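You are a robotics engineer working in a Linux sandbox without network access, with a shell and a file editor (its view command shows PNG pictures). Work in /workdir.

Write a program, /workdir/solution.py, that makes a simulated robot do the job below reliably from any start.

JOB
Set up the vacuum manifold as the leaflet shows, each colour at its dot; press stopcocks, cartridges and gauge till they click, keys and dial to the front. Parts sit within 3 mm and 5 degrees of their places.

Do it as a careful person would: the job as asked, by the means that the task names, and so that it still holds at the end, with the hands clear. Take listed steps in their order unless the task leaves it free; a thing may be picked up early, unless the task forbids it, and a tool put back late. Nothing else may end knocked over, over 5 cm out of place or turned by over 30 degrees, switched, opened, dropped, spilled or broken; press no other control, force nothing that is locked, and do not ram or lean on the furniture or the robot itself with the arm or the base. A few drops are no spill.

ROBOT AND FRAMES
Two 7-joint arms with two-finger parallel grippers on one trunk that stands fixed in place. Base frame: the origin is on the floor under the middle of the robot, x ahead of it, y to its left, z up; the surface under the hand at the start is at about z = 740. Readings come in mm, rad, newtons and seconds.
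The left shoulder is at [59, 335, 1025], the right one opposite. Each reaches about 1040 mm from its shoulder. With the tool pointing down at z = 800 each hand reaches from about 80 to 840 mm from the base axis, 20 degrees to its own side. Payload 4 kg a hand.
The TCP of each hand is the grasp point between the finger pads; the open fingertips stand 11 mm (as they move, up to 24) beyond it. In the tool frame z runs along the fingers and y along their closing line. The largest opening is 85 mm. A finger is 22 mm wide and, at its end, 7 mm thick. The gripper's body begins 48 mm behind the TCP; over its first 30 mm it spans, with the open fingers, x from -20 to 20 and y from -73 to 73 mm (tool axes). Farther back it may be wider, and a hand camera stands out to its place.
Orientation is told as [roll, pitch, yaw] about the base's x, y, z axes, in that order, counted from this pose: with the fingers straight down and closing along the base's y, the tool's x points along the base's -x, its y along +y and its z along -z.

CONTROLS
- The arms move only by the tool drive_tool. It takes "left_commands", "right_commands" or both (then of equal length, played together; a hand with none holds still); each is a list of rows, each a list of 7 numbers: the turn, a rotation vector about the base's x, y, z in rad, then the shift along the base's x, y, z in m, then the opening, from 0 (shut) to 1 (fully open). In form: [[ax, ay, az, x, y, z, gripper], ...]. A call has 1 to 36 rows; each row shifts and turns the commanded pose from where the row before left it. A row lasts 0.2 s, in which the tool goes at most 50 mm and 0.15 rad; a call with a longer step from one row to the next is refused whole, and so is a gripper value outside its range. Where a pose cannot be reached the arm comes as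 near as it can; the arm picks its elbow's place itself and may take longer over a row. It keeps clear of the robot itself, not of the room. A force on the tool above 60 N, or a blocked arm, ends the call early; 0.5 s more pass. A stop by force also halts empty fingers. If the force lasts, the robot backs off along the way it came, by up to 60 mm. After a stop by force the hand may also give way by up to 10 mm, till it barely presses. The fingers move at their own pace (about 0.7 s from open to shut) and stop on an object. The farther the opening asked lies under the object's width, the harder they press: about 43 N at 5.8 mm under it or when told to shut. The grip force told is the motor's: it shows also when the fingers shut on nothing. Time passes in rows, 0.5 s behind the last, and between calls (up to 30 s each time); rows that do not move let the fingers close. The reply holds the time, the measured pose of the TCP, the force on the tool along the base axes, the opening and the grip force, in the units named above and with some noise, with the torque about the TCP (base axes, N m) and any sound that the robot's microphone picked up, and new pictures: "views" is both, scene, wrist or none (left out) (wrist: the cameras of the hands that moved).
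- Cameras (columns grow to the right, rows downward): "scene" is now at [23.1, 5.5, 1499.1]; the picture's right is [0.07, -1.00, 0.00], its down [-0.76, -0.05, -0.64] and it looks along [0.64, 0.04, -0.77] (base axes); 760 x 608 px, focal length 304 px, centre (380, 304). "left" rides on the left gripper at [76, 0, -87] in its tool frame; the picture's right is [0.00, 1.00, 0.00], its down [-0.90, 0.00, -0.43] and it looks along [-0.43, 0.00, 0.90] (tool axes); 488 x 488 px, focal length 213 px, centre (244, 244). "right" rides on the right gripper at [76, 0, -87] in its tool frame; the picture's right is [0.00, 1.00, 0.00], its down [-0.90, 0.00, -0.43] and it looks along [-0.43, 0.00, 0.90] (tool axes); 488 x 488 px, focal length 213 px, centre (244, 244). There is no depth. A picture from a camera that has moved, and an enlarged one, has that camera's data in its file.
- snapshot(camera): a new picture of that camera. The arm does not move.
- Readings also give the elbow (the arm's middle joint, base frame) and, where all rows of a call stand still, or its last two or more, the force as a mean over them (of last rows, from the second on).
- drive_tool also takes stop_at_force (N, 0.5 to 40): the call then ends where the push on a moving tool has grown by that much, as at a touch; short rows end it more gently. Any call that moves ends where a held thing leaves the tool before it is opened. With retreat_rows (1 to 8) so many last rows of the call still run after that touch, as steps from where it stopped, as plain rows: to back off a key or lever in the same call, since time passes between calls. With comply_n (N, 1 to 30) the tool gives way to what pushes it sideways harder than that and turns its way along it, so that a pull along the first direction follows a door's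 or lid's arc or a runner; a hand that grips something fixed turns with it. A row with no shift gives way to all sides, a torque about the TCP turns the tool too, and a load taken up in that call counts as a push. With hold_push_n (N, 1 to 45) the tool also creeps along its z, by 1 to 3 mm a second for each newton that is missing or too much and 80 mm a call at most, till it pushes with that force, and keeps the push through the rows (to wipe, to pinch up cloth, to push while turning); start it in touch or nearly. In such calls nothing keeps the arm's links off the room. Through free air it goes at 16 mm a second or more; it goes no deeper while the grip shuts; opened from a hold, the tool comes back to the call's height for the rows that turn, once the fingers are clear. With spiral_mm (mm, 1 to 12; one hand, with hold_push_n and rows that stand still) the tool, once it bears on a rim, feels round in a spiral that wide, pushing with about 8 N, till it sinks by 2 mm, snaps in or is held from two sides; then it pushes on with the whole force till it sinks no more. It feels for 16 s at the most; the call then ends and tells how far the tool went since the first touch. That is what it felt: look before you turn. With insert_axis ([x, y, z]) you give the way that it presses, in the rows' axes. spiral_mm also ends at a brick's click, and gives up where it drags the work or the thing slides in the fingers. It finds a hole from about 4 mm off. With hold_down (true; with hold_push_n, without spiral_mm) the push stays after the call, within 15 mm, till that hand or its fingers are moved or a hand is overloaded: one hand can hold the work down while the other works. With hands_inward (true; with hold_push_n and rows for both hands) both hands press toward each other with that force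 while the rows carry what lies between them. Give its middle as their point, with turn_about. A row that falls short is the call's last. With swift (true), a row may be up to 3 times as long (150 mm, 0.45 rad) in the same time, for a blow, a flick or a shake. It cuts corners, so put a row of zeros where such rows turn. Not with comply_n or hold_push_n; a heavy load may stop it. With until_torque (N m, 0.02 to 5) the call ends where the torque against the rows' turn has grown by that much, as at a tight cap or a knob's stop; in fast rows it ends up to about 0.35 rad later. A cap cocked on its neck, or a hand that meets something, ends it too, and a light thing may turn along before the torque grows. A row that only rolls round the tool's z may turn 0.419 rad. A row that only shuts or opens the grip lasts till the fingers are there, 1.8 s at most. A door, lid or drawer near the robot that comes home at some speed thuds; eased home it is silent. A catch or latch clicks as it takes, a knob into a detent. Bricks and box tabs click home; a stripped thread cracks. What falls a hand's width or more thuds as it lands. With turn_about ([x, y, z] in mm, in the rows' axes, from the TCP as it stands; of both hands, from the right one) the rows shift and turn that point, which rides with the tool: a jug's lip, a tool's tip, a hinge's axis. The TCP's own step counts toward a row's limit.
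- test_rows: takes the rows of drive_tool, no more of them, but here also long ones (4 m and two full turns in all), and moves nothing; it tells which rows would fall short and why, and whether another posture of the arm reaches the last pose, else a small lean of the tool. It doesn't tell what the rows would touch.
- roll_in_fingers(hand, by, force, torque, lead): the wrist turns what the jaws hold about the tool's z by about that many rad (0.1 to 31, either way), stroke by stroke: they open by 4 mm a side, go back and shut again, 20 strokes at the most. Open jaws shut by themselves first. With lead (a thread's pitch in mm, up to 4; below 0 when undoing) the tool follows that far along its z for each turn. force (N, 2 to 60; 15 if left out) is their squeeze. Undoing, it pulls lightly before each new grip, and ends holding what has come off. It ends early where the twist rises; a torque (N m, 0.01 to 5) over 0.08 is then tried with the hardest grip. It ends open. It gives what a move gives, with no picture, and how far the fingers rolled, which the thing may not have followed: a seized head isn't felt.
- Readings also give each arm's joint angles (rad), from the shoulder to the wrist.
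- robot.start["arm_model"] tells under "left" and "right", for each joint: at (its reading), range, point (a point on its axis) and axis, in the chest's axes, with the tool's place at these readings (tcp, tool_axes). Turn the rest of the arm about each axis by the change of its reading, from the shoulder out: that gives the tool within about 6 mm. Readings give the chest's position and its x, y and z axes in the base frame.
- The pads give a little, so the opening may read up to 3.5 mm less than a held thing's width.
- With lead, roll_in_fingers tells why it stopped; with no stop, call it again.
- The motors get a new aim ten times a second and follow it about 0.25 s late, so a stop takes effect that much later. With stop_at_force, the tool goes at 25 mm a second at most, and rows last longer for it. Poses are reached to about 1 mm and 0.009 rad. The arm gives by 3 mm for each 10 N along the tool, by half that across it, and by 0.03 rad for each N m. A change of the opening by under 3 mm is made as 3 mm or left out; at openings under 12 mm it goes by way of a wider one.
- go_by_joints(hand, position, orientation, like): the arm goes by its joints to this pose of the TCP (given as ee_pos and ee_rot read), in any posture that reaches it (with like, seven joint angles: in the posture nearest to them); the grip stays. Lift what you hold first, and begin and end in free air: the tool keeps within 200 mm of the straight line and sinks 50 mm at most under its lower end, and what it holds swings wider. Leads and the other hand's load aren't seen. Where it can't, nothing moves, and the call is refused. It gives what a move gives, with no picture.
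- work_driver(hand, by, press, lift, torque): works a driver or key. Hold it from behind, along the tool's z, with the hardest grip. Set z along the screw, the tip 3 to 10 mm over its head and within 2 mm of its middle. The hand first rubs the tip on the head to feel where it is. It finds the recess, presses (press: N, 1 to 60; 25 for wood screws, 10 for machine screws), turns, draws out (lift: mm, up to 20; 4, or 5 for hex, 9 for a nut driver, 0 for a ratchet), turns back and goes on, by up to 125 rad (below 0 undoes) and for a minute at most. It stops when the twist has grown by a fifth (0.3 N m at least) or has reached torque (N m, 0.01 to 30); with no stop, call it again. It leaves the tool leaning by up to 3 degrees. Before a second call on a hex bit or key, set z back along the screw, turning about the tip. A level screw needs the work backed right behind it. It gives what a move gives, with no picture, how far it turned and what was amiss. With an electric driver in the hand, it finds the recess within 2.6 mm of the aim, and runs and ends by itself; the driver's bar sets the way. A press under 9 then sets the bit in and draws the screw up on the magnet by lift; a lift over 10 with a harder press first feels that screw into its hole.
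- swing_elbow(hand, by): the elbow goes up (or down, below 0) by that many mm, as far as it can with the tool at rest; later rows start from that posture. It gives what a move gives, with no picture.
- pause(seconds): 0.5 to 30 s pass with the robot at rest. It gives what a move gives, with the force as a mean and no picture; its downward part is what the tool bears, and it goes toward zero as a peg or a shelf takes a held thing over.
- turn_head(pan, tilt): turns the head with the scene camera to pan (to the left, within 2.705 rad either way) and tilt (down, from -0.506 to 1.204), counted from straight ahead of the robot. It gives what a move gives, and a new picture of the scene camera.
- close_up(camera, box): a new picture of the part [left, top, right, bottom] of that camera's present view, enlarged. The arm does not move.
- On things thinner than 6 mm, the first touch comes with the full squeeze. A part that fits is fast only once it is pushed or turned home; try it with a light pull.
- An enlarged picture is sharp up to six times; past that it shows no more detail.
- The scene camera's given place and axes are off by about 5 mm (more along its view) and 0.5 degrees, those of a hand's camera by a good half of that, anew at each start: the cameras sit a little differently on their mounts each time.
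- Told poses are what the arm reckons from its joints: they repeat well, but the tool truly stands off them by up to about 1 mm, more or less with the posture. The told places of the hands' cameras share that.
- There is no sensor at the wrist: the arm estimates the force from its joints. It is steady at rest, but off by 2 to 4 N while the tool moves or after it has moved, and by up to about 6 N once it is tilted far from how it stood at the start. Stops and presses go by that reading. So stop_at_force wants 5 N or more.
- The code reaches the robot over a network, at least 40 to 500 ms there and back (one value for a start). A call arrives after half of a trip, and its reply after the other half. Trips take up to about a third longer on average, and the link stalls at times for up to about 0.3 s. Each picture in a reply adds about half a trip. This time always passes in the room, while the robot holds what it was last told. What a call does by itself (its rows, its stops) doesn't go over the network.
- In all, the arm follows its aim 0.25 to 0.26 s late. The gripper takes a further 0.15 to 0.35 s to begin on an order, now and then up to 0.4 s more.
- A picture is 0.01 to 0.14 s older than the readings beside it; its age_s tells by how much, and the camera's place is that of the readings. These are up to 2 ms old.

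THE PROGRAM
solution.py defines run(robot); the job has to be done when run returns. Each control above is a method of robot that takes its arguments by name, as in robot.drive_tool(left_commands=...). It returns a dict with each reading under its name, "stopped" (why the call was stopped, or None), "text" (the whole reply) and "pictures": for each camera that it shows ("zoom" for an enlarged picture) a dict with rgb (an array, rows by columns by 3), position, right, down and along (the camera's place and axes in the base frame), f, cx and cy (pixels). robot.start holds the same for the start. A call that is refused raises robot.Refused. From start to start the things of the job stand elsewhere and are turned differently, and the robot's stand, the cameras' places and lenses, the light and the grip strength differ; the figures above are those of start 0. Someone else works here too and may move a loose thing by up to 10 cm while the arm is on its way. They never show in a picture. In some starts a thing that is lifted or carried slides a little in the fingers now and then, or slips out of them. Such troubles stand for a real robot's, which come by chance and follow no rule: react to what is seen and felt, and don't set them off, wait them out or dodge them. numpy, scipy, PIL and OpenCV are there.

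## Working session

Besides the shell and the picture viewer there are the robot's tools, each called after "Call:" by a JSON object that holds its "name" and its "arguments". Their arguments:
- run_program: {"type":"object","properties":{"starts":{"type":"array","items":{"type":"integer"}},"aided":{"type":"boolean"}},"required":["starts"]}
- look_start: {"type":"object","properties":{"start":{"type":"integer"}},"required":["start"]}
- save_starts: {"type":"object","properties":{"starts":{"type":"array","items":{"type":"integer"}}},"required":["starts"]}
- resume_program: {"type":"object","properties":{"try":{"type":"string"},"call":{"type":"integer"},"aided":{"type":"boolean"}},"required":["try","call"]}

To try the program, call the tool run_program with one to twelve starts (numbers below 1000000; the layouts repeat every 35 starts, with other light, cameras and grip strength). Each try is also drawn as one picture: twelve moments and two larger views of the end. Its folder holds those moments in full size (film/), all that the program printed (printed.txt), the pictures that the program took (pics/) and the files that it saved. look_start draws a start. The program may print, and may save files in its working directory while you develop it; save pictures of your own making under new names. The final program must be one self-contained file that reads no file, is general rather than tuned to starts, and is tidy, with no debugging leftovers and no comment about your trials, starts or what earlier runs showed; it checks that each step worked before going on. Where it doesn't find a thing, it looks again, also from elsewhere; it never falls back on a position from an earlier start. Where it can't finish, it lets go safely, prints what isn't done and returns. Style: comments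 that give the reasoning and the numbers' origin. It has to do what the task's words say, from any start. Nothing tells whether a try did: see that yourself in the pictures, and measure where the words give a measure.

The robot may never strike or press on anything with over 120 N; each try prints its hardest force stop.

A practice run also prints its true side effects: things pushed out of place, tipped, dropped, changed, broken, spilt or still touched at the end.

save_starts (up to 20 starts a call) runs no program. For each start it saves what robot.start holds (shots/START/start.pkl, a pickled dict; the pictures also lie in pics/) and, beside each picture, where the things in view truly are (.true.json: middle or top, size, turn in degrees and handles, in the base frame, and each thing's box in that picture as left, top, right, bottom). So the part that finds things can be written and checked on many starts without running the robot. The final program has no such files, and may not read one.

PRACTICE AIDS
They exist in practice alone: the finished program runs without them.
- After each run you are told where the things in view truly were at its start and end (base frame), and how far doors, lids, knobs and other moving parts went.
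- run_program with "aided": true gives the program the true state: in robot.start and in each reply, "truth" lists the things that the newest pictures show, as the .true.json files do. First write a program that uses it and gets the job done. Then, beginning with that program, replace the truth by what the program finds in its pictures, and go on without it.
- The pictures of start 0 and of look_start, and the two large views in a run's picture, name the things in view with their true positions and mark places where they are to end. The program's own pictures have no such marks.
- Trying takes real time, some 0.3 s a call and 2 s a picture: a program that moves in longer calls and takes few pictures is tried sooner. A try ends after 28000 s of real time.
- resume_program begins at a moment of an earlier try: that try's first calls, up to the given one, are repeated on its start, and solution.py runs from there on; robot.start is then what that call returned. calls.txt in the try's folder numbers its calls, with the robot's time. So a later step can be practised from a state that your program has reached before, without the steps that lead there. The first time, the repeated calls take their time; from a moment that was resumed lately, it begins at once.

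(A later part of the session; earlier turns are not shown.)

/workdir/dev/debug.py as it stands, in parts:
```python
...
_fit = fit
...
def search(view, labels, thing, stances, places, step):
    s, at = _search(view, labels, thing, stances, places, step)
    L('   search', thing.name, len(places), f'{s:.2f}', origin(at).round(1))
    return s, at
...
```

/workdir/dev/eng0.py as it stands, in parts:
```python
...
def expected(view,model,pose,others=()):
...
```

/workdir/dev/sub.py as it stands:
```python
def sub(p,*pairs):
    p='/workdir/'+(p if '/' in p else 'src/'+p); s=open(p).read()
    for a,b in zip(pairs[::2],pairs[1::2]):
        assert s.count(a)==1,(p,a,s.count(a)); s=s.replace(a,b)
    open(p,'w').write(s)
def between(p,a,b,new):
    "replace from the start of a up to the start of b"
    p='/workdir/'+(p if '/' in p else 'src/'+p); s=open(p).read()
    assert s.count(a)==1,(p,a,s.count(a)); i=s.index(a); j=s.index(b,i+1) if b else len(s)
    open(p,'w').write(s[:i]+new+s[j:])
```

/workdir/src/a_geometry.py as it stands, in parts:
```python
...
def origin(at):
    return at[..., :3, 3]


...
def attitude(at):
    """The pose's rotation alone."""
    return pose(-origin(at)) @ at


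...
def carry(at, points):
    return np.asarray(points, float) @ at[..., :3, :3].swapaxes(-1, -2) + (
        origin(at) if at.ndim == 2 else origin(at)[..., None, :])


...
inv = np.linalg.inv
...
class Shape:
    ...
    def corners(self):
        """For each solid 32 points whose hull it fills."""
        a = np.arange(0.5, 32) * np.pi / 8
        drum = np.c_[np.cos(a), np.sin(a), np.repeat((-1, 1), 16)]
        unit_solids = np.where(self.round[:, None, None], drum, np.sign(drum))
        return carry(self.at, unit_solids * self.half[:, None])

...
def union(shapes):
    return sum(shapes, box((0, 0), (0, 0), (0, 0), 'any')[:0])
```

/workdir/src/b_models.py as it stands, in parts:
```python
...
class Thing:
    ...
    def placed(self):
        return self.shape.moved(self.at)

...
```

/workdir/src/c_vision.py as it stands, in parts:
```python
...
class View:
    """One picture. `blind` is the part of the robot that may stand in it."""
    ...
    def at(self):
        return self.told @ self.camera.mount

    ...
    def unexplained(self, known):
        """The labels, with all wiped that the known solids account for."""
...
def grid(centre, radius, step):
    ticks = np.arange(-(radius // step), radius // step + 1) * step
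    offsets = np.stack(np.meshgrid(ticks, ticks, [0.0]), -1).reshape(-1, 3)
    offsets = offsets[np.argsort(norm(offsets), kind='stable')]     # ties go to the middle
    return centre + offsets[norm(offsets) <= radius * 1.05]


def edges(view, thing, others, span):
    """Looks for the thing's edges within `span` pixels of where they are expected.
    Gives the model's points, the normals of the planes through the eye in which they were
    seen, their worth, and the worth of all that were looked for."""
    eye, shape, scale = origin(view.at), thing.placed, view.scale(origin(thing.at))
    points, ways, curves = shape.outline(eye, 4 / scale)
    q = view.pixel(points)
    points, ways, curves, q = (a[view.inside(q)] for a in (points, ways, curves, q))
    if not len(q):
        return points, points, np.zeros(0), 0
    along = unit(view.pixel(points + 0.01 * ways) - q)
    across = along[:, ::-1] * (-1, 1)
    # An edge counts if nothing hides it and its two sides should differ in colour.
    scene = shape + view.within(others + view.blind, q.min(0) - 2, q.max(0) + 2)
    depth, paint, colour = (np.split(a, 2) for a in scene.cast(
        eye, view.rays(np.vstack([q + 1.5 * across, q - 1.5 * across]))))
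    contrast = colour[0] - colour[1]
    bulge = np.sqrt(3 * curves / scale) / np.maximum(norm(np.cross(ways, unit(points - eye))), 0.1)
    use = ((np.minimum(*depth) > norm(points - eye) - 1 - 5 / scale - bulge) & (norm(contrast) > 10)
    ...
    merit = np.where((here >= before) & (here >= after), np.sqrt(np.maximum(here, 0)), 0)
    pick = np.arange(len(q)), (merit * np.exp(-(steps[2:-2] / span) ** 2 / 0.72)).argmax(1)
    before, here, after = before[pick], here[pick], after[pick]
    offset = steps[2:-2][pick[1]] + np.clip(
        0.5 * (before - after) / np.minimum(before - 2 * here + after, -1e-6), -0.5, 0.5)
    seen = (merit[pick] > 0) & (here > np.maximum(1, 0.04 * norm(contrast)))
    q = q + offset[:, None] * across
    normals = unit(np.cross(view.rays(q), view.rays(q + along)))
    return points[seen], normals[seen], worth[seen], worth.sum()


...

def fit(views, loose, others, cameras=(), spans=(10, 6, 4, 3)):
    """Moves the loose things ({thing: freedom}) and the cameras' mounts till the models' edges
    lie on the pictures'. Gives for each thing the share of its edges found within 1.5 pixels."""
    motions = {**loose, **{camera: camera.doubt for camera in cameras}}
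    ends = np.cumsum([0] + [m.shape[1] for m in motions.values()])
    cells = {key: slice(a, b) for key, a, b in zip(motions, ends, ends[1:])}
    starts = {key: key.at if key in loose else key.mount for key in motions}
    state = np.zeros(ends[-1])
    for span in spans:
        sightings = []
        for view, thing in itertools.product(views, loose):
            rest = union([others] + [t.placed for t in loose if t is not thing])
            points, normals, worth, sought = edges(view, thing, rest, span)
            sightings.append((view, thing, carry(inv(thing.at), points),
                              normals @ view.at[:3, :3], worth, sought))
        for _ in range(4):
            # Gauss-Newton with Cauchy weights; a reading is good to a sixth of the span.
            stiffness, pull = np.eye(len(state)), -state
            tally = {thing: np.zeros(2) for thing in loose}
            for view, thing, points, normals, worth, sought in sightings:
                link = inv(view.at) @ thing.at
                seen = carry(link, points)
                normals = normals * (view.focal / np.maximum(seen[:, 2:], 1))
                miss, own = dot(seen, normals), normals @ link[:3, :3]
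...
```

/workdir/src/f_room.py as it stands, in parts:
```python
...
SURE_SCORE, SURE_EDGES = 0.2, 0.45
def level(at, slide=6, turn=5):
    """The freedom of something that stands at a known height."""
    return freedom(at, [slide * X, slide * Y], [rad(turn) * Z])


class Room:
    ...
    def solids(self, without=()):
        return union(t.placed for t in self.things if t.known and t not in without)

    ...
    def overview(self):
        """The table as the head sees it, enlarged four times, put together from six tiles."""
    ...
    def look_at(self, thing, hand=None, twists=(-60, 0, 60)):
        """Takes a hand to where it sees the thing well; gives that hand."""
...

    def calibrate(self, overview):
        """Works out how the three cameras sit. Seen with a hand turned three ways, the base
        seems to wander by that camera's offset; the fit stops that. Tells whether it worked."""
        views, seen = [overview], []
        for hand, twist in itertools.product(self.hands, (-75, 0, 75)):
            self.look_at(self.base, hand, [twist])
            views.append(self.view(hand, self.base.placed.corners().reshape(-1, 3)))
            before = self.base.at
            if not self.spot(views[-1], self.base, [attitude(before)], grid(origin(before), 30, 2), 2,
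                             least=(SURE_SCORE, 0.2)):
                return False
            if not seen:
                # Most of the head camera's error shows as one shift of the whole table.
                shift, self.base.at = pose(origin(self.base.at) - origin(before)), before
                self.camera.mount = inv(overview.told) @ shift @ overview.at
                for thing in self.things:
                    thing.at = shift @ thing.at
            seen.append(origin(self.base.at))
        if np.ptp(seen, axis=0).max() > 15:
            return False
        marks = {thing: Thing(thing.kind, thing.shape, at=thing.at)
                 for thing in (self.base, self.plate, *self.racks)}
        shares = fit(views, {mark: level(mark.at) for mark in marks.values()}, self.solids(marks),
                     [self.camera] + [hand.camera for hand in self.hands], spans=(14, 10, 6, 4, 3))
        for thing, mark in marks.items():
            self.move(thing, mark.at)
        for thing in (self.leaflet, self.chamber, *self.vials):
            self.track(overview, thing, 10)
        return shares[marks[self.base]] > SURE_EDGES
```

```bash
cd /workdir; cat src/g_job.py
```

```text
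# ----------------------------------------------------------------------- job

ATTEMPTS = 6        # for each part


class Job:
    def __init__(self, robot):
        self.link = Link(robot)
        self.room = room = Room(self.link)
        # The leaflet's steps 2 to 7. Step 1 only shows the base, which stays where it stands.
        self.steps = [
            {t: Seat(room.base, pose((STATION[t.colour], 0, 21)), turns=24) for t in room.vials},
            {room.chamber: Seat(room.base, pose((0, 0, 14)), turns=2)},
            {room.plate: Seat(room.chamber, pose((0, 0, 65)))},
            {t: Seat(room.plate, pose((STATION[t.colour], 0, 19)), clicks=True) for t in room.stopcocks},
            {room.gauge: Seat(room.plate, pose((GAUGE_STATION, 0, 19.5)), clicks=True)}]
        # Going from the gauge outward, the hand always has a free side to lean to.
        self.steps += [{t: Seat(host, pose((0, 0, 25)), turns=24, clicks=True)}
                       for t, host in zip(room.cartridges[::-1], room.stopcocks[::-1])]
        self.done = []

    def prepare(self):
        room = self.room
        for hand in room.hands:
            hand.unwind()
        for hand in room.hands:
            hand.drive(hand.rows(between(hand.shoulder, hand.at, hand.rest)))
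            hand.raise_elbow()
        self.link('turn_head', pan=0.14, tilt=0.9)      # to the middle of the work area
        for _ in range(3):
            if room.calibrate(room.survey()):
                return
            room.base.found = False
        raise Trouble('the cameras do not agree on where the base is')

    # ---- choosing

    def choose(self, thing, seats, penalty=0, start=None):
        """The best plan to take a part to one of these seats: from `start`, or else from where
        it is, or as it is held."""
        room, options = self.room, grasps(thing) if start is None else upright_grasps(thing.kind)
        hands = room.hands
        if start is None and (hand := room.holder(thing)):
            hands, options = [hand], Options(inv(hand.hold)[None], [hand.style], np.zeros(1))
        elif start is None:
            start = thing.at
        if seats[0].clicks:
            options = for_pushing(options)
        goals = seats[0].poses if len(seats) == 1 else np.array([seat.at for seat in seats])
        return min((best_plan(hand, room.heights(hand, [thing]), start, goals, options, penalty)
                    for hand in hands), key=lambda plan: plan.cost)

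    def stopovers(self, thing, seat):
        """Places to set a part down and take it anew, and what the second leg would cost."""
        room = self.room
        if thing.home:
            slots = {t.home for t in room.things if t.kind == thing.kind
                     and (t is thing or t.host is not t.home.host)}
            seats = [Seat(slot.host, slot.local @ spin(a)) for slot in slots for a in circle(12)]
        else:
            # Between the things that stand on it there is sure to be table.
            hull = cv2.convexHull(room.solids().corners()[..., :2].reshape(-1, 2).astype(np.float32))
            spots = [p for p in grid(origin(room.base.at), 400, 50)
                     if cv2.pointPolygonTest(hull, tuple(p[:2]), True) > thing.size / 4]
            poses = (pose(spots)[:, None] @ spin(circle(1 if thing.kind in ROUND else 8))).reshape(-1, 4, 4)
            heights = room.heights(room.hands[0], [thing])
            seats = [Seat(None, at) for at in
                     poses[heights.lift(carry(poses, thing.shape.skin(15)), 25) < 1]]
        tools, _, costs = for_pushing(upright_grasps(thing.kind))
        starts = np.array([s.at for s in seats]).reshape(-1, 1, 4, 4)
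        onward = np.min([(costs + strain(h.shoulder, starts @ tools)
                          + strain(h.shoulder, seat.poses[:, None] @ tools).min(0)).min(1)
                         for h in room.hands], 0)
        return seats, onward

    def plan(self, thing, seat):
        """A plan and the seat that it leads to: the part's own, or else a stopover."""
        direct = self.choose(thing, [seat])
        seats, onward = self.stopovers(thing, seat) if direct.cost > 9 else ([], None)
        for _ in range(8 * (len(seats) > 1)):
            relay = self.choose(thing, seats, onward + 3)
            if relay.cost >= direct.cost:
                break
            # The second leg's cost was a guess that left crowding out.
            stop = seats[relay.goal]
            extra = self.choose(thing, [seat], start=stop.at).cost - onward[relay.goal]
            if extra < 4 and relay.cost + extra < direct.cost:
                return relay, stop
            onward[[norm(origin(s.at) - origin(stop.at)) < 1 for s in seats]] += max(extra, 1)
        if np.isinf(direct.cost):
            raise Trouble(f'there is no way to take the {thing.name}')
        return direct, seat

    # ---- taking

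    def pick(self, thing, seat):
        """Takes the part up, in a way that suits this seat."""
        room = self.room
        plan, _ = self.plan(thing, seat)
        self.glance(plan.hand, thing, thing.at @ plan.grasp, plan.grip.widths[1])
        plan, _ = self.plan(thing, seat)
        hand, heights, (shut, open_) = plan.hand, room.heights(plan.hand), plan.grip.widths
        tool = thing.at @ plan.grasp
        above = heights.lift(carry(tool, np.vstack(hand_skin(shut, open_))), 8) + 12
        room.travel(hand, raised(tool, above), open_)
        # A last look, from where the arm's own error is nearly that of the grasp.
        view = room.view(hand, self.around(thing))
        if view.shows(thing) and not room.track(view, thing, 6):
            raise Trouble(f'the {thing.name} is not where it was')
        tool = thing.at @ plan.grasp
        hand.settle(raised(tool, above))
        if hand.shift((origin(tool) - origin(hand.at)) * Z, 5, stop_at_force=10):
            hand.shift(above * Z)
            raise Trouble(f'the fingers met something over the {thing.name}')
        hand.settle(tool, tries=2)
        hand.grip(0)
        if abs(hand.width - shut + 0.3) > 2.5:
            width = hand.width
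            hand.grip(max(width + 5, open_))
            hand.shift(above * Z, 20)
            raise Trouble(f'the fingers shut to {width} mm, which is not the {thing.name}')
        # The fingers have centred the part and squared it; its height is still that of its seat.
        hold = inv(hand.at) @ thing.at
        squared = spin(rotvec(hand.at @ inv(thing.at @ plan.grasp))[2] * (not hand.rolls))
        thing.at = hand.at @ pose(-origin(hold @ plan.grasp)[1] * Y) @ hold @ squared
        view = room.view(hand, self.around(thing))
        room.measure(view, thing, level(thing.at, 1, 4 if hand.rolls else 0.1))
        hand.take(thing, plan.grip)
        for slide, swing in ((4, 5), (0.3, 0.4)):
            hand.seeming = inv(thing.at) @ self.slid(hand, view, slide, swing, reach=2)[1]
            if norm(origin(hand.seeming)) < 3.5 and tilt(hand.seeming) < rad(3):
                break
        hand.shift((ENTRY[thing.kind] + 5) * Z, 6)

    def around(self, *things, margin=15):
        """Points that frame these things with some room to spare."""
        return np.vstack([thing.middle + (thing.size / 2 + margin) * np.vstack([np.eye(3), -np.eye(3)])
                          for thing in things])

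    def glance(self, hand, thing, tool, opening=None):
        """Measures a thing, and checks on all else in view, with the hand already turned as it
        is in `tool`. If the thing is not there, it looks once more from elsewhere."""
        room = self.room
        _, tool = room.viewpoint(hand, thing, attitude(tool)[None])
        for tool in (tool, None):
            if tool is None:
                room.look_at(thing, hand)
            else:
                room.travel(hand, tool, opening)
            view = room.view(hand)
            room.review(view)
            if room.missing():
                break
            if room.track(view, thing, 12):
                return
        else:
            thing.root.found = False
        raise Trouble('moved: ' + ', '.join(thing.name for thing in room.missing()))

    # ---- putting

    def sight(self, hand, seat):
        """Measures the part in the hand and its seat in one picture, so that the camera's error
        drops out of the difference."""
        room, thing = self.room, hand.load
        mark = Thing('seat', rod(30, (0, 1), 'any'), at=raised(seat.at, ENTRY[thing.kind]))
        view = room.view(hand, self.around(thing, mark))
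        if seat.frame and thing is not room.plate and not room.track(view, seat.frame, 5):
            self.glance(hand, seat.frame, hand.at)
            return
        self.follow(hand, view)

    def slid(self, hand, view, slide, swing, reach):
        """A fit of the part in the hand, which may have slid along the pads by about so many mm
        and swung about their closing line by about so many degrees."""
        thing, (x, y, z) = hand.load, hand.at[:3, :3].T
        motions = freedom(thing.at, [slide * x, 0.3 * y, slide * z],
                          [rad(swing) * y, rad(2 * hand.rolls) * thing.at[:3, 2]],
                          carry(hand.at, (0, 0, 12)))
        return self.room.trial(view, thing, motions, reach)

    def follow(self, hand, view):
        """Keeps track of the part in the hand. Its depth shows poorly, so it is compared with
        how it seemed when it was taken, and a slide is believed only if it fits clearly better."""
        thing = hand.load
        thing.at = hand.at @ hand.hold @ hand.seeming
        share, at = self.slid(hand, view, 0.3, 0.4, reach=1.5)
        wide_share, wide = self.slid(hand, view, 4, 5, reach=7)
        if max(share, wide_share) > SURE_EDGES:
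            hand.hold = inv(hand.at) @ (wide if wide_share > share + 0.1 else at) @ inv(hand.seeming)
        thing.at = hand.at @ hand.hold

    def approach(self, hand, seat):
        """Brings the part to 4 mm over its seat's mouth, looking twice on the way."""
        room, thing = self.room, hand.load
        for _ in range(3):
            plan = self.choose(thing, [seat])
            if np.isinf(plan.cost):
                raise Trouble(f'the {thing.name} does not go to its place held like this')
            goal = seat.poses[plan.goal]
            if seat.frame and thing is room.plate:      # from above, it hides its seat
                self.glance(hand, seat.frame, goal @ plan.grasp)
            above = room.clear_height(hand, room.heights(hand), goal @ plan.grasp)
            room.travel(hand, raised(goal @ plan.grasp, above))
            self.sight(hand, seat)
            if norm(origin(seat.at) - origin(goal)) < 8:
                break
        else:
            raise Trouble(f'the place of the {thing.name} keeps moving')
        entry = ENTRY[thing.kind] if seat.host else 0
        hand.settle(raised(seat.nearest(thing.at) @ inv(hand.hold), above), tries=2)
        if hand.shift((entry + 4 - above) * Z, 5, stop_at_force=10):
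            hand.shift(20 * Z)
            raise Trouble(f'the {thing.name} met something on its way down')
        self.sight(hand, seat)

    def enter(self, hand, seat):
        """Lowers the part into its seat; where it catches on the rim, the hand feels round.
        A push fit is then pressed as hard as the grip allows."""
        thing, clicks = hand.load, self.link.clicks
        entry = ENTRY[thing.kind] if seat.host else 0
        tool = seat.nearest(thing.at) @ inv(hand.hold)
        seated = tool[2, 3]
        hand.settle(raised(tool, entry + 3))
        free = hand.force
        # Aimed 5 mm too deep, the soft arm bears on the seat, or on the rim, with a few newtons.
        hand.shift((seated - 5 - hand.at[2, 3]) * Z, 2, stop_at_force=8)
        swings = not hand.style.firm
        if seat.clicks and hand.at[2, 3] > seated + 2.5:
            hand.wiggle(2.5 if swings else 1.5)     # a tip sticks on its socket's tapered mouth
        # Till it clicks, a cartridge stands 3.3 mm proud.
        inside = seated + (4.8 if thing.kind == 'cartridge' else 3)
        if seat.host and self.link.clicks == clicks and hand.at[2, 3] > inside:
            hand.shift((0, 0, 0), hold_push_n=10, spiral_mm=4, insert_axis=[0, 0, -1])
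            hand.unload(free)
            if hand.at[2, 3] > max(inside, seated + entry / 2):
                hand.shift((entry + 5) * Z, 10)
                raise Trouble(f'the {thing.name} does not go in')
            if swings:
                hand.settle(pose((origin(tool) - origin(hand.at)) * (1, 1, 0)) @ hand.at)
        if seat.clicks and self.link.clicks == clicks:
            # The pads slip at about 30 N, and on the cartridge's narrow flange much sooner.
            hand.press(free, 12 if swings else 26, seated - 3)
        hand.unload(free)

    def place(self, hand, seat):
        """Puts the part in and lets go."""
        thing = hand.load
        self.approach(hand, seat)
        self.enter(hand, seat)
        hand.load, thing.host, thing.at = None, seat.host, seat.nearest(thing.at)
        if thing.kind == 'chamber' and seat.host:
            thing.at = seat.at      # it is the same both ways round; the plate's seat is not
        hand.grip(hand.style.widths[1])
        hand.shift(max(self.room.clear_height(hand, self.room.heights(hand), hand.at), 10) * Z, 12)

    def push_home(self, thing, seat):
        """Presses on the part's top with the fingertips; tells whether it clicked."""
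        room = self.room
        plan = min((best_plan(hand, room.heights(hand, [thing]), None, seat.at[None], pokes(thing))
                    for hand in room.hands), key=lambda plan: plan.cost)
        if np.isinf(plan.cost):
            raise Trouble(f'there is no way to press on the {thing.name}')
        hand = plan.hand
        room.travel(hand, raised(seat.at @ plan.grasp, 20), plan.grip.widths[0])
        room.track(room.view(hand, self.around(thing, margin=40)), seat.frame, 5)
        tool = seat.at @ plan.grasp
        hand.settle(raised(tool, 10))
        free, clicks = hand.force, self.link.clicks
        hand.shift(-15 * Z, 2, stop_at_force=8)
        if self.link.clicks == clicks:
            hand.press(free, 50, tool[2, 3] - 4)    # push fits take 45 N at the most
        hand.shift(20 * Z, 10)
        return self.link.clicks > clicks

    def check(self, hand, thing, seat):
        """Measures how the part sits; the job allows 3 mm and 5 degrees."""
        room = self.room
        view = room.view(room.look_at(thing, hand), self.around(thing))
        room.track(view, seat.frame, 5)
        loose = freedom(thing.at, [0.5 * X, 0.5 * Y, 3 * Z], rad([2 * X, 2 * Y, 5 * Z]))
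        if not room.measure(view, thing, loose, reach=4):
            print(f'the {thing.name} does not show in its place')
        error = inv(seat.nearest(thing.at)) @ thing.at
        turn = tilt(error) if thing.kind in ROUND else norm(rotvec(error))
        print(thing.name, origin(error).round(1), np.degrees(rotvec(error)).round(1), np.degrees(turn).round(1))
        thing.at = seat.nearest(thing.at)

    def install(self, thing, seat):
        room = self.room
        for _ in range(ATTEMPTS):
            try:
                if room.missing():
                    room.survey()
                if not room.holder(thing):
                    self.pick(thing, seat)
                (_, hand, *_), bound = self.plan(thing, seat)
                clicks = self.link.clicks
                self.place(hand, bound)
                if bound is seat:
                    if seat.clicks and self.link.clicks == clicks:
                        print(thing.name, 'pushed', self.push_home(thing, seat))
                    self.check(hand, thing, seat)
                    return
            except Trouble as trouble:
                print(trouble)
        raise Trouble(f'gave up on the {thing.name}')

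    def work(self):
        self.prepare()
        for step in self.steps:
            # Within a step the order is free: the easiest part first makes room for the others.
            while todo := [thing for thing in step if thing not in self.done]:
                thing = min(todo, key=lambda t: self.choose(t, [step[t]]).cost)
                self.install(thing, step[thing])
                self.done.append(thing)


def run(robot):
    job = Job(robot)
    try:
        job.work()
    except Trouble as trouble:
        print(trouble)
    job.room.park()
```

```bash
cd /workdir; cat dev/debug.py dev/lib.py dev/tplan.py dev/sub.py dev/build.sh dev/lg.sh dev/at.sh dev/ov.py; ls; ls runs 2>/dev/null | tail -20
```

```text
# ---- development hooks
import pickle, time, os, traceback
np.set_printoptions(precision=2, suppress=True, linewidth=220)
_log = open('log.txt', 'w', buffering=1)
_n = [0]
def L(*a): print(*a, file=_log)
_print = print
def print(*a, **k):
    _print(*a, **k)
    if 'file' not in k: _print('>>>', *a, file=_log)
_call = Link.__call__
_truth = []
def _true(t):
    if not _truth: return ''
    things = _truth[0].get('things', _truth[0]) if isinstance(_truth[0], dict) else _truth[0]
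    for u in things:
        w = u['name'].split()
        if w[-1] == t.kind and (t.colour is None or w[0] == t.colour):
            e = t.middle - u['centre']
            return f"| err {e.round(1)} yaw {0 if t.kind in ROUND else np.degrees(wrapped(heading(t.at) - rad(u['yaw']))):.0f} tilt {np.degrees(tilt(t.at)):.0f}/{u['tilt']}"
    return ''
def _logged(self, control, **k):
    _n[0] += 1
    r = _call(self, control, **k)
    side = k.get('hand') or ('left' if 'left_commands' in k else 'right' if 'right_commands' in k else None)
    if side:
        rows = np.array(k.get(side + '_commands', [[0] * 7]))
        extra = [l for l in r['text'].split('\n') if l and not l.startswith(('left', 'right', 'chest', 'head', 'clock'))]
        L(_n[0], f"t{r['clock']:.0f}", side[0], control[:5], len(rows), (rows[:, 3:6].sum(0) * 1000).round(1), 'at', r[side + '_ee_pos'], 'F', r[side + '_contact_force'], 'w', r[side + '_grip_width'], r[side + '_grip_force'], *( ['q', r[side + '_joint angles']] if len(rows) > 12 else []), *extra)
    else: L(_n[0], control, k)
    if 'truth' in r and r.get('pictures'): _truth[:] = [r['truth']]
    return r
Link.__call__ = _logged
_fit = fit
os.makedirs('ov', exist_ok=True)
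_k = [0]
def fit(views, loose, others, cameras=(), **k):
    before = {t: t.at for t in loose}
    q = _fit(views, loose, others, cameras, **k)
    for t in loose:
        L('   fit', t.name, f'q{q[t]:.2f}', 'd', (origin(t.at) - origin(before[t])).round(1), np.degrees(rotvec(t.at @ inv(before[t]))).round(1), 'at', origin(t.at).round(1), np.degrees(heading(t.at)).round(1), _true(t))
    for c in cameras: L('   mount', origin(c.mount), np.degrees(rotvec(c.mount)))
    if len(views) == 1:
        v = views[0]
        if not hasattr(v, 'canvas'): v.canvas = np.clip(v.rgb[..., ::-1], 0, 255).astype(np.uint8).copy(); v.number = _n[0]
        for t in loose:
            P, *_ = edges(v, t, others, 3)
            for p in v.pixel(P): cv2.circle(v.canvas, tuple(np.round(p).astype(int).tolist()), 1, (255, 0, 255) if q[t] > SURE_EDGES else (0, 0, 255), -1)
        cv2.imwrite(f'ov/{v.number:03d}.jpg', v.canvas)
    return q
_vinit, _balance, _rinit = View.__init__, View.balance, Room.__init__
_room = []
def _ri(self, link): _rinit(self, link); _room.append(self)
def _vi(self, picture, camera, blind): _vinit(self, picture, camera, blind); self.picture = picture
def _bal(self, scene):
    _balance(self, scene)
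    self.canvas = np.clip(self.rgb[..., ::-1], 0, 255).astype(np.uint8).copy(); self.number = _n[0]
    cv2.imwrite(f'ov/{self.number:03d}.jpg', self.canvas)
    room = _room[0]
    pickle.dump(dict(picture=dict(self.picture, rgb=cv2.imencode('.jpg', self.picture['rgb'], [cv2.IMWRITE_JPEG_QUALITY, 97, cv2.IMWRITE_JPEG_SAMPLING_FACTOR, cv2.IMWRITE_JPEG_SAMPLING_FACTOR_444])[1]), mount=self.camera.mount, gain=self.camera.gain, blind=self.blind.fields(),
                     things=[(t.at if t.found else None, room.things.index(t.host) if t.host else None) for t in room.things], tools=[h.at for h in room.hands]), open(f'ov/{self.number:03d}.pkl', 'wb'))
    return self
View.__init__, View.balance, Room.__init__ = _vi, _bal, _ri
_search = search
def search(view, labels, thing, stances, places, step):
    s, at = _search(view, labels, thing, stances, places, step)
    L('   search', thing.name, len(places), f'{s:.2f}', origin(at).round(1))
    return s, at
def _wrap(cls, name):
    f = getattr(cls, name)
    def g(self, *a, **k):
        L(f'== {name}', *[x.name if isinstance(x, Thing) else x.side for x in a if isinstance(x, (Thing, Hand))], f'cpu{time.process_time():.0f}')
        r = f(self, *a, **k)
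        if name == 'plan': L('   plan', r[0].hand.side, f'cost {r[0].cost:.1f} width {r[0].grip.widths} lean {np.degrees(tilt(r[0].grasp @ DOWN)):.0f}', 'direct' if r[1] is a[1] else 'relay')
        return r
    setattr(cls, name, g)
for _c, _names in ((Job, 'install pick plan approach enter push_home check'), (Hand, 'press wiggle'), (Room, 'survey calibrate')):
    for _name in _names.split(): _wrap(_c, _name)
_run = run
def run(robot):
    try: _run(robot)
    except Exception: print(traceback.format_exc())
import sys,glob
sys.path.insert(0,'/workdir/dev')
for f in sorted(glob.glob('/workdir/src/*.py')): exec(compile(open(f).read(),f,'exec'))
from PIL import Image
np.set_printoptions(precision=2,suppress=True,linewidth=200)
def toolpose(r,h): return pose(r[h+'_ee_pos'],Rotation.from_euler('xyz',r[h+'_ee_rot']).as_rotvec())@spin(np.pi,Y)
def handshape(r,h): w=r[h+'_grip_width']; return (fingers_shape(w)+wrist_shape(w)).moved(toolpose(r,h))
LAB=RGB.copy(); LAB[PAINT['glass']]=(0,255,255); LAB[PAINT['grey']]=(150,150,200); LAB[PAINT['any']]=(255,0,255); LAB[PAINT['white']]=255; LAB[PAINT['black']]=0
def drawn(view,things,scale=1,others=None):
    im=cv2.resize(np.clip(view.rgb,0,255).astype(np.uint8),None,fx=scale,fy=scale,interpolation=cv2.INTER_CUBIC)
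    for t in things:
        if not t.known: continue
        rest=union([view.blind]+[u.placed for u in things if u is not t and u.known])
        P,*_=edges(view,t,rest,3)
        for p in view.pixel(P): cv2.circle(im,tuple(np.round((p+.5)*scale-.5).astype(int)),1,(255,0,255),-1)
    return im
def sheet(ims,cols,out='/tmp/m.png'):
    h=max(i.shape[0] for i in ims); w=max(i.shape[1] for i in ims); M=np.zeros((h*-(-len(ims)//cols),w*cols,3),np.uint8)
    for k,i in enumerate(ims): M[k//cols*h:k//cols*h+i.shape[0],k%cols*w:k%cols*w+i.shape[1]]=i
    Image.fromarray(M).save(out)
def saved(run,n):
    "the view and the room as they were at call n of a run"
    import pickle
    d=pickle.load(open(glob.glob(f'/workdir/runs/{run}*/ov/{n:03d}.pkl')[0],'rb'))
    class Rb: Refused=Exception; start=pickle.load(open('/workdir/shots/0/start.pkl','rb'))
    room=Room(Link(Rb)); cam=Camera(3,.3); cam.mount,cam.gain=d['mount'],d['gain']
    for t,(at,h) in zip(room.things,d['things']): t.found=at is not None and at[2,3]>0; t.at=np.eye(4) if at is None else at; t.host=None if h is None else room.things[h]
    room.tools=d['tools']; room.by={t.name:t for t in room.things}
    return View(dict(d['picture'],rgb=cv2.imdecode(d['picture']['rgb'],1)),cam,Shape(*d['blind'])).balance(room.solids()),room
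from lib import *
from layouts import layout
import time,pickle
class Rb: Refused=Exception; start=pickle.load(open('/workdir/shots/0/start.pkl','rb'))
def world(s):
    job=Job(Rb); room=job.room; L=layout(s); by={t.name:t for t in room.things}
    for k,(p,a) in L.items():
        t=by[' '.join(k.split()[::-1])]; t.at=pose(p,a*Z); t.found=True
    by['gauge'].at=by['gauge'].at@pose((2,0,0))
    room.racks[0].at=by['green stopcock'].at@pose((100.2,0,-8.5)); room.racks[1].at=by['yellow cartridge'].at@pose((0,0,-8.5))
    for r in room.racks: r.found=True
    for t in room.things:
        if t.kind in PUSH_FITS: t.host=room.racks[t.kind=='cartridge']; t.home=Seat(t.host,inv(t.host.at)@t.at,24)
    room.leaflet.at=pose((max(p[0] for k,(p,a) in L.items() if abs(p[1])<200)+45,50,740),-np.pi/2*Z); room.leaflet.found=True
    return job
def play(job,upto=None):
    room=job.room; out=[]
    for step in job.steps:
        while todo:=[t for t in step if t.found and t not in job.done]:
            t=min(todo,key=lambda t: job.choose(t,[step[t]]).cost)
            if t.kind==upto: return out
            for k in range(4):
                try: p,seat=job.plan(t,step[t])
                except Trouble: out.append(t.name+' NONE'); t.at,t.host=step[t].at,step[t].host; break
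                out.append(f'{t.kind[:2] if t.kind in ("chamber",) else t.kind[0]}{p.hand.side[0].upper()}{p.cost:.0f}/{np.degrees(tilt(p.grasp@DOWN)):.0f}'+('' if p.grip is GRIPS[t.kind][0] else '*')+('' if seat is step[t] else '>'))
                t.at,t.host=(seat.poses[p.goal] if seat is step[t] else seat.at),seat.host
                if t.kind=='chamber' and seat.host: t.at=seat.at
                if seat is step[t]: break
            job.done.append(t)
    return out
if __name__=='__main__':
  for s in map(int,sys.argv[1:]):
    t0=time.time(); print(s,' '.join(play(world(s))),f'{time.time()-t0:.0f}s',flush=True)
def sub(p,*pairs):
    p='/workdir/'+(p if '/' in p else 'src/'+p); s=open(p).read()
    for a,b in zip(pairs[::2],pairs[1::2]):
        assert s.count(a)==1,(p,a,s.count(a)); s=s.replace(a,b)
    open(p,'w').write(s)
def between(p,a,b,new):
    "replace from the start of a up to the start of b"
    p='/workdir/'+(p if '/' in p else 'src/'+p); s=open(p).read()
    assert s.count(a)==1,(p,a,s.count(a)); i=s.index(a); j=s.index(b,i+1) if b else len(s)
    open(p,'w').write(s[:i]+new+s[j:])
#!/bin/bash
# usage: build.sh [extra files appended]
cd /workdir; cat src/*.py "$@" > solution.py; python3 -m py_compile solution.py && wc -l solution.py; rm -rf __pycache__
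#!/bin/bash
# lg.sh run from to : log between two call numbers
awk -v a=$2 -v b=$3 '/^[0-9]+ /{n=$1} n>=a && n<=b' /workdir/runs/$1*/log.txt | grep -v "'camera': 'scene'" | sed -E "s/ q \[[^]]*\]//; s/\{'camera': //; s/  +/ /g; s/\[ /[/g; s/ \]/]/g; s/, /,/g; s/the commanded pose is now the measured one//" | cut -c1-170
#!/bin/bash
# at.sh run "pattern" : call numbers at which the pattern occurs in the log
awk -v p="$2" '/^[0-9]+ /{n=$1} $0 ~ p {print n": "$0}' /workdir/runs/$1*/log.txt | cut -c1-${3:-150}
import sys,glob
sys.path.insert(0,'/workdir/dev')
from mont import mont
import os
if os.path.exists("/tmp/m.png"): os.remove("/tmp/m.png")
d=glob.glob(f'/workdir/runs/{sys.argv[1]}*')[0]
fs=[(glob.glob(f'{d}/ov/{int(n):03d}.jpg')+glob.glob(f'{d}/pics/{int(n):03d}_*.png'))[0] for n in sys.argv[2:]]
mont(fs,'/tmp/m.png',min(4,len(fs)),488)
dev
pics
runs
shots
solution.py
src
start0
012_start9
013_start0
014_start0
015_start0
016_start0
017_start0
018_start0
019_start0
020_start0
021_start0
022_start0
022_start1
022_start2
022_start3
023_start17
023_start3
023_start4
023_start7
023_start8
023_start9
```

```bash
cd /workdir; ls runs/023_start7 runs/023_start7/film | head -40; cat runs/023_start7/printed.txt | head -40; tail -3 runs/023_start7/calls.txt; du -sh runs; df -h . | tail -1
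```

```text
runs/023_start7:
calls.txt
film
film.png
log.txt
ov
pics
printed.txt
solution.py

runs/023_start7/film:
00_0s.png
01_54s.png
02_83s.png
03_125s.png
04_178s.png
05_227s.png
06_318s.png
07_396s.png
08_543s.png
09_755s.png
10_841s.png
11_957s.png
blue vial [-0.1 -0.3  0.8] [0. 0. 0.] 0.1
red vial [0.5 0.5 1. ] [-0.   0.2  0. ] 0.2
black vial [ 0.1 -0.3  0.7] [0.2 0.  0. ] 0.2
green vial [-0.1  0.2  0.9] [ 0.  -0.2  0. ] 0.2
yellow vial [-0.1 -0.3  1.2] [-0.1 -0.   0.1] 0.1
chamber [-0.5  0.1  0.7] [ 0.1 -0.1 -0.1] 0.1
plate [0.1 1.1 0.7] [ 0.4  0.3 -0.4] 0.7
green stopcock [ 0.1 -0.2  0.4] [-0.2  0.3  1.9] 1.9
red stopcock [ 0.2  0.1 -0.6] [-0.5  0.2  1. ] 1.2
black stopcock [ 0.3 -0.2  0.1] [ 0.4  0.1 -1.4] 1.4
yellow stopcock [-0.6 -0.3 -0.9] [ 0.5 -0.3 -0.3] 0.6
blue stopcock [0.3 0.  0.4] [ 0.3 -0.   1.2] 1.2
gauge [ 0.1 -0.6 -0.2] [-1.   0.6 -1. ] 1.6
black cartridge pushed True
black cartridge [-0.5  0.2  0.3] [0.5 0.  0.1] 0.5
blue cartridge [0.1 0.4 0.5] [ 0.7 -0.4  0.1] 0.8
green cartridge [0.1 0.4 0.5] [ 0.4 -0.3  0. ] 0.5
yellow cartridge [-0.4 -0.3  0.8] [ 0.1 -0.1  0. ] 0.1
red cartridge [-0.1 -0.2  0.6] [-0.8 -0.3  0. ] 0.9
531 952.7 s drive_tool
532 952.9 s close_up
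533 957.2 s drive_tool
1.3G	runs
/dev/vda        252G  2.8G   79G   4% /
```

View /workdir/start0/pics/000_scene.png

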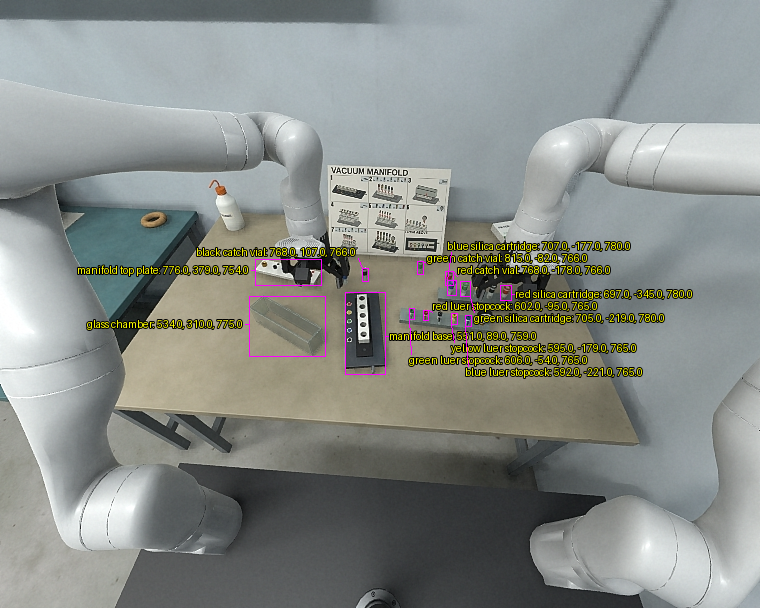

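```bash
cd /workdir; dev/at.sh 023_start8 "== (calibrate|install)" | head -3; awk '/== calibrate/{f=1} /== install/{exit} f' runs/023_start8/log.txt | grep -E "fit|mount|search|close_up" | cut -c1-170; ls runs/023_start8/ov | head -20
```

```text
11: == calibrate cpu13
24: == install green vial cpu17
49: == install yellow vial cpu19
13 close_up {'camera': 'left', 'box': [161, 66, 396, 301]}
   search base 777 0.61 [465.3 193.6 740. ]
   fit base q0.74 d [ 0.9 -0.4  0. ] [0.  0.  0.2] at [466.2 193.2 740. ] 169.4 | err [2.4 1.1 0.5] yaw 0 tilt 0/0
15 close_up {'camera': 'left', 'box': [116, 48, 359, 291]}
   search base 777 0.35 [464.2 198.2 740. ]
   fit base q0.66 d [ 0.3 -2.2  0. ] [ 0.   0.  -0.1] at [464.5 196.1 740. ] 169.2 | err [0.7 3.9 0.5] yaw 0 tilt 0/0
17 close_up {'camera': 'left', 'box': [142, 81, 385, 324]}
   search base 777 0.64 [460.5 195.1 740. ]
   fit base q0.64 d [ 0.7 -0.4  0. ] [ 0.   0.  -1.6] at [461.2 194.6 740. ] 169.0 | err [-2.6  2.5  0.5] yaw 0 tilt 0/0
20 close_up {'camera': 'right', 'box': [51, 54, 304, 307]}
   search base 777 0.57 [461.2 198.6 740. ]
   fit base q0.86 d [ 0. -1.  0.] [ 0.  0. -0.] at [461.2 197.7 740. ] 169.0 | err [-2.6  5.6  0.5] yaw 0 tilt 0/0
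22 close_up {'camera': 'right', 'box': [59, 53, 320, 314]}
   search base 777 0.58 [457.2 192.7 740. ]
   fit base q0.87 d [ 0.  -0.4  0. ] [0.  0.  0.3] at [457.2 192.3 740. ] 169.3 | err [-6.6  0.1  0.5] yaw 0 tilt 0/0
24 close_up {'camera': 'right', 'box': [141, 82, 366, 307]}
   search base 777 0.72 [460.2 187.3 740. ]
   fit base q0.73 d [ 0.1 -0.5  0. ] [ 0.   0.  -0.1] at [460.3 186.8 740. ] 169.2 | err [-3.5 -5.4  0.5] yaw 0 tilt 0/0
   fit base q0.64 d [2.3 5.2 0. ] [0. 0. 0.] at [462.5 191.9 740. ] 169.2 | err [-1.3 -0.2  0.5] yaw 0 tilt 0/0
   fit plate q0.98 d [-1.   3.4  0. ] [0.  0.  0.5] at [688.2 599.3 740. ] 123.6 | err [1.2 1.3 0. ] yaw 1 tilt 0/0
   fit rack q0.91 d [-3.2 -3.5  0. ] [0.  0.  0.3] at [ 425.7 -120.3  740. ] -79.6 
   fit rack q0.67 d [-3.1 -1.7  0. ] [0.  0.  0.1] at [549.  -59.3 740. ] 104.7 
   mount [ 5.61  6.73 -2.3 ] [ 0.43 -0.37  0.02]
   mount [-1.69 -2.96 -1.28] [-0.4   0.61 -0.06]
   mount [ 5.02 -2.02 -2.37] [ 0.08 -0.06  0.01]
   fit leaflet q0.93 d [ 0.1 -0.2  0. ] [ 0.   0.  -0.1] at [831.5 266.7 740. ] -90.2 
   fit chamber q0.90 d [-3.9 -0.3  0. ] [0.  0.  0.4] at [440.2 462.8 740. ] 127.3 | err [-0.8 -1.2  0. ] yaw -180 tilt 0/0
   fit red vial q0.95 d [-1.5 -0.5  0. ] [0. 0. 0.] at [730.3 113.8 740. ] 0.1 | err [ 0.3 -0.2  0. ] yaw 0 tilt 0/0
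   fit yellow vial q0.95 d [-1.6 -0.4  0. ] [ 0.   0.  -0.3] at [701.8 151.5 740. ] -7.8 | err [-0.2 -0.5  0. ] yaw 0 tilt 0/0
   fit green vial q0.89 d [-1.6  0.4  0. ] [ 0.   0.  -0.1] at [692.1 289.7 740. ] 0.6 | err [ 0.1 -0.3  0. ] yaw 0 tilt 0/0
   fit blue vial q0.92 d [-2.2 -1.1  0. ] [0.  0.  0.1] at [676.   17.2 740. ] -0.8 | err [-1.  -0.8  0. ] yaw 0 tilt 0/0
   fit black vial q0.91 d [-2.  -1.1  0. ] [0.  0.  0.1] at [712.4 -34.1 740. ] -0.3 | err [-0.6 -0.1  0. ] yaw 0 tilt 0/0
011.jpg
011.pkl
013.jpg
013.pkl
015.jpg
015.pkl
017.jpg
017.pkl
020.jpg
020.pkl
022.jpg
022.pkl
024.jpg
024.pkl
027.jpg
027.pkl
029.jpg
029.pkl
033.jpg
033.pkl
```

```bash
cd /workdir; cp -r src /tmp/src_023; python3 - <<'EOF'
exec(open('/workdir/dev/sub.py').read())
sub('c_vision.py',
'''    """Looks for the thing's edges within `span` pixels of where they are expected.
    Gives the model's points, the normals of the planes through the eye in which they were
    seen, their worth, and the worth of all that were looked for."""
''','''    """Looks for the thing's edges within `span` pixels of where they are expected."""
''',
'''def edges(view, thing, others, span):''',
'''# Points of a thing's model, the normals (in the camera's frame) of the planes through the eye in
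# which they were seen, their worth, and the worth of all that were looked for.
Sighting = namedtuple('Sighting', 'view thing points normals worth sought')


def edges(view, thing, others, span):''',
'''    if not len(q):
        return points, points, np.zeros(0), 0
''','''    if not len(q):
        return Sighting(view, thing, points, points, np.zeros(0), 0)
''',
'''    if not len(q):
        return points, points, worth, 0
''','''    if not len(q):
        return Sighting(view, thing, points, points, worth, 0)
''',
'''    return points[seen], normals[seen], worth[seen], worth.sum()
''','''    return Sighting(view, thing, carry(inv(thing.at), points[seen]), normals[seen] @ view.at[:3, :3],
                    worth[seen], worth.sum())
''',
'''def fit(views, loose, others, cameras=(), spans=(10, 6, 4, 3)):
    """Moves the loose things ({thing: freedom}) and the cameras' mounts till the models' edges
    lie on the pictures'. Gives for each thing the share of its edges found within 1.5 pixels."""
''','''def fit(views, loose, others, spans, cameras=(), leads=()):
    """Moves the loose things ({thing: freedom}) and the cameras' mounts till the models' edges
    lie on the pictures'. Each round looks for them anew, but the first may be given as `leads`.
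    Gives for each thing the share of its edges found within 1.5 pixels."""
''',
'''        sightings = []
        for view, thing in itertools.product(views, loose):
            rest = union([others] + [t.placed for t in loose if t is not thing])
            points, normals, worth, sought = edges(view, thing, rest, span)
            sightings.append((view, thing, carry(inv(thing.at), points),
                              normals @ view.at[:3, :3], worth, sought))
''','''        sightings, leads = leads or [
            edges(view, thing, union([others] + [t.placed for t in loose if t is not thing]), span)
            for view, thing in itertools.product(views, loose)], ()
''')
sub('dev/debug.py',
'''def fit(views, loose, others, cameras=(), **k):''','''def fit(views, loose, others, spans, cameras=(), **k):''',
'''_fit(views, loose, others, cameras, **k)''','''_fit(views, loose, others, spans, cameras, **k)''',
'''P, *_ = edges(v, t, others, 3)''','''P = carry(t.at, edges(v, t, others, 3).points)''')
sub('dev/lib.py','''P,*_=edges(view,t,rest,3)''','''P=carry(t.at,edges(view,t,rest,3).points)''')
between('f_room.py','    def calibrate(self, overview):',None,'''    def calibrate(self, overview):
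        """Works out how the three cameras sit. Seen with a hand turned three ways, the base
        seems to wander by that camera's offset; the fit stops that. Tells whether it worked."""
        marks = {thing: thing.copy() for thing in (self.base, self.plate, *self.racks)}
        base, rest = marks[self.base], self.solids([self.base])
        leads = [edges(overview, base, rest, 4)]
        for hand, twist in itertools.product(self.hands, (-75, 0, 75)):
            self.look_at(self.base, hand, [twist])
            view = self.view(hand, self.base.placed.corners().reshape(-1, 3))
            _, base.at = search(view, view.unexplained(rest), base, [attitude(self.base.at)],
                                grid(origin(self.base.at), 30, 2), 2)
            if fit([view], {base: adrift(base.at, 4, 0.7)}, rest, (14, 10, 6, 4))[base] > SURE_EDGES:
                leads.append(edges(view, base, rest, 3))
        if len(leads) < 6:
            return False
        # The base's edges lie close side by side, so each view keeps to those that it has matched
        # by itself till the cameras nearly agree.
        views, cameras = [lead.view for lead in leads], [self.camera] + [h.camera for h in self.hands]
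        base.at, before = self.base.at, overview.at
        fit(views, {base: level(base.at)}, rest, [60], cameras, leads)
        for thing in self.things:
            if thing.found and not thing.host:
                q = View.pixel_from(overview, before, origin(thing.at))
        return True
''')
EOF
grep -n "fit(" src/*.py
```

```text
src/c_vision.py:272:def fit(views, loose, others, spans, cameras=(), leads=()):
src/f_room.py:157:        shares = fit([view], {copy: motions}, self.solids([thing]),
src/f_room.py:275:            if fit([view], {base: adrift(base.at, 4, 0.7)}, rest, (14, 10, 6, 4))[base] > SURE_EDGES:
src/f_room.py:283:        fit(views, {base: level(base.at)}, rest, [60], cameras, leads)
```

```bash
cd /workdir; sed -n '/def calibrate/,$p' src/f_room.py; sed -n '/^Sighting/,/^def freedom/p' src/c_vision.py | head -20; ls /tmp/src_023
```

```text
    def calibrate(self, overview):
        """Works out how the three cameras sit. Seen with a hand turned three ways, the base
        seems to wander by that camera's offset; the fit stops that. Tells whether it worked."""
        marks = {thing: thing.copy() for thing in (self.base, self.plate, *self.racks)}
        base, rest = marks[self.base], self.solids([self.base])
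        leads = [edges(overview, base, rest, 4)]
        for hand, twist in itertools.product(self.hands, (-75, 0, 75)):
            self.look_at(self.base, hand, [twist])
            view = self.view(hand, self.base.placed.corners().reshape(-1, 3))
            _, base.at = search(view, view.unexplained(rest), base, [attitude(self.base.at)],
                                grid(origin(self.base.at), 30, 2), 2)
            if fit([view], {base: adrift(base.at, 4, 0.7)}, rest, (14, 10, 6, 4))[base] > SURE_EDGES:
                leads.append(edges(view, base, rest, 3))
        if len(leads) < 6:
            return False
        # The base's edges lie close side by side, so each view keeps to those that it has matched
        # by itself till the cameras nearly agree.
        views, cameras = [lead.view for lead in leads], [self.camera] + [h.camera for h in self.hands]
        base.at, before = self.base.at, overview.at
        fit(views, {base: level(base.at)}, rest, [60], cameras, leads)
        for thing in self.things:
            if thing.found and not thing.host:
                q = View.pixel_from(overview, before, origin(thing.at))
        return True
Sighting = namedtuple('Sighting', 'view thing points normals worth sought')


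def edges(view, thing, others, span):
    """Looks for the thing's edges within `span` pixels of where they are expected."""
    eye, shape, scale = origin(view.at), thing.placed, view.scale(origin(thing.at))
    points, ways, curves = shape.outline(eye, 4 / scale)
    q = view.pixel(points)
    points, ways, curves, q = (a[view.inside(q)] for a in (points, ways, curves, q))
    if not len(q):
        return Sighting(view, thing, points, points, np.zeros(0), 0)
    along = unit(view.pixel(points + 0.01 * ways) - q)
    across = along[:, ::-1] * (-1, 1)
    # An edge counts if nothing hides it and its two sides should differ in colour.
    scene = shape + view.within(others + view.blind, q.min(0) - 2, q.max(0) + 2)
    depth, paint, colour = (np.split(a, 2) for a in scene.cast(
        eye, view.rays(np.vstack([q + 1.5 * across, q - 1.5 * across]))))
    contrast = colour[0] - colour[1]
    bulge = np.sqrt(3 * curves / scale) / np.maximum(norm(np.cross(ways, unit(points - eye))), 0.1)
    use = ((np.minimum(*depth) > norm(points - eye) - 1 - 5 / scale - bulge) & (norm(contrast) > 10)
a_geometry.py
b_models.py
c_vision.py
d_plan.py
e_hand.py
f_room.py
g_job.py
```

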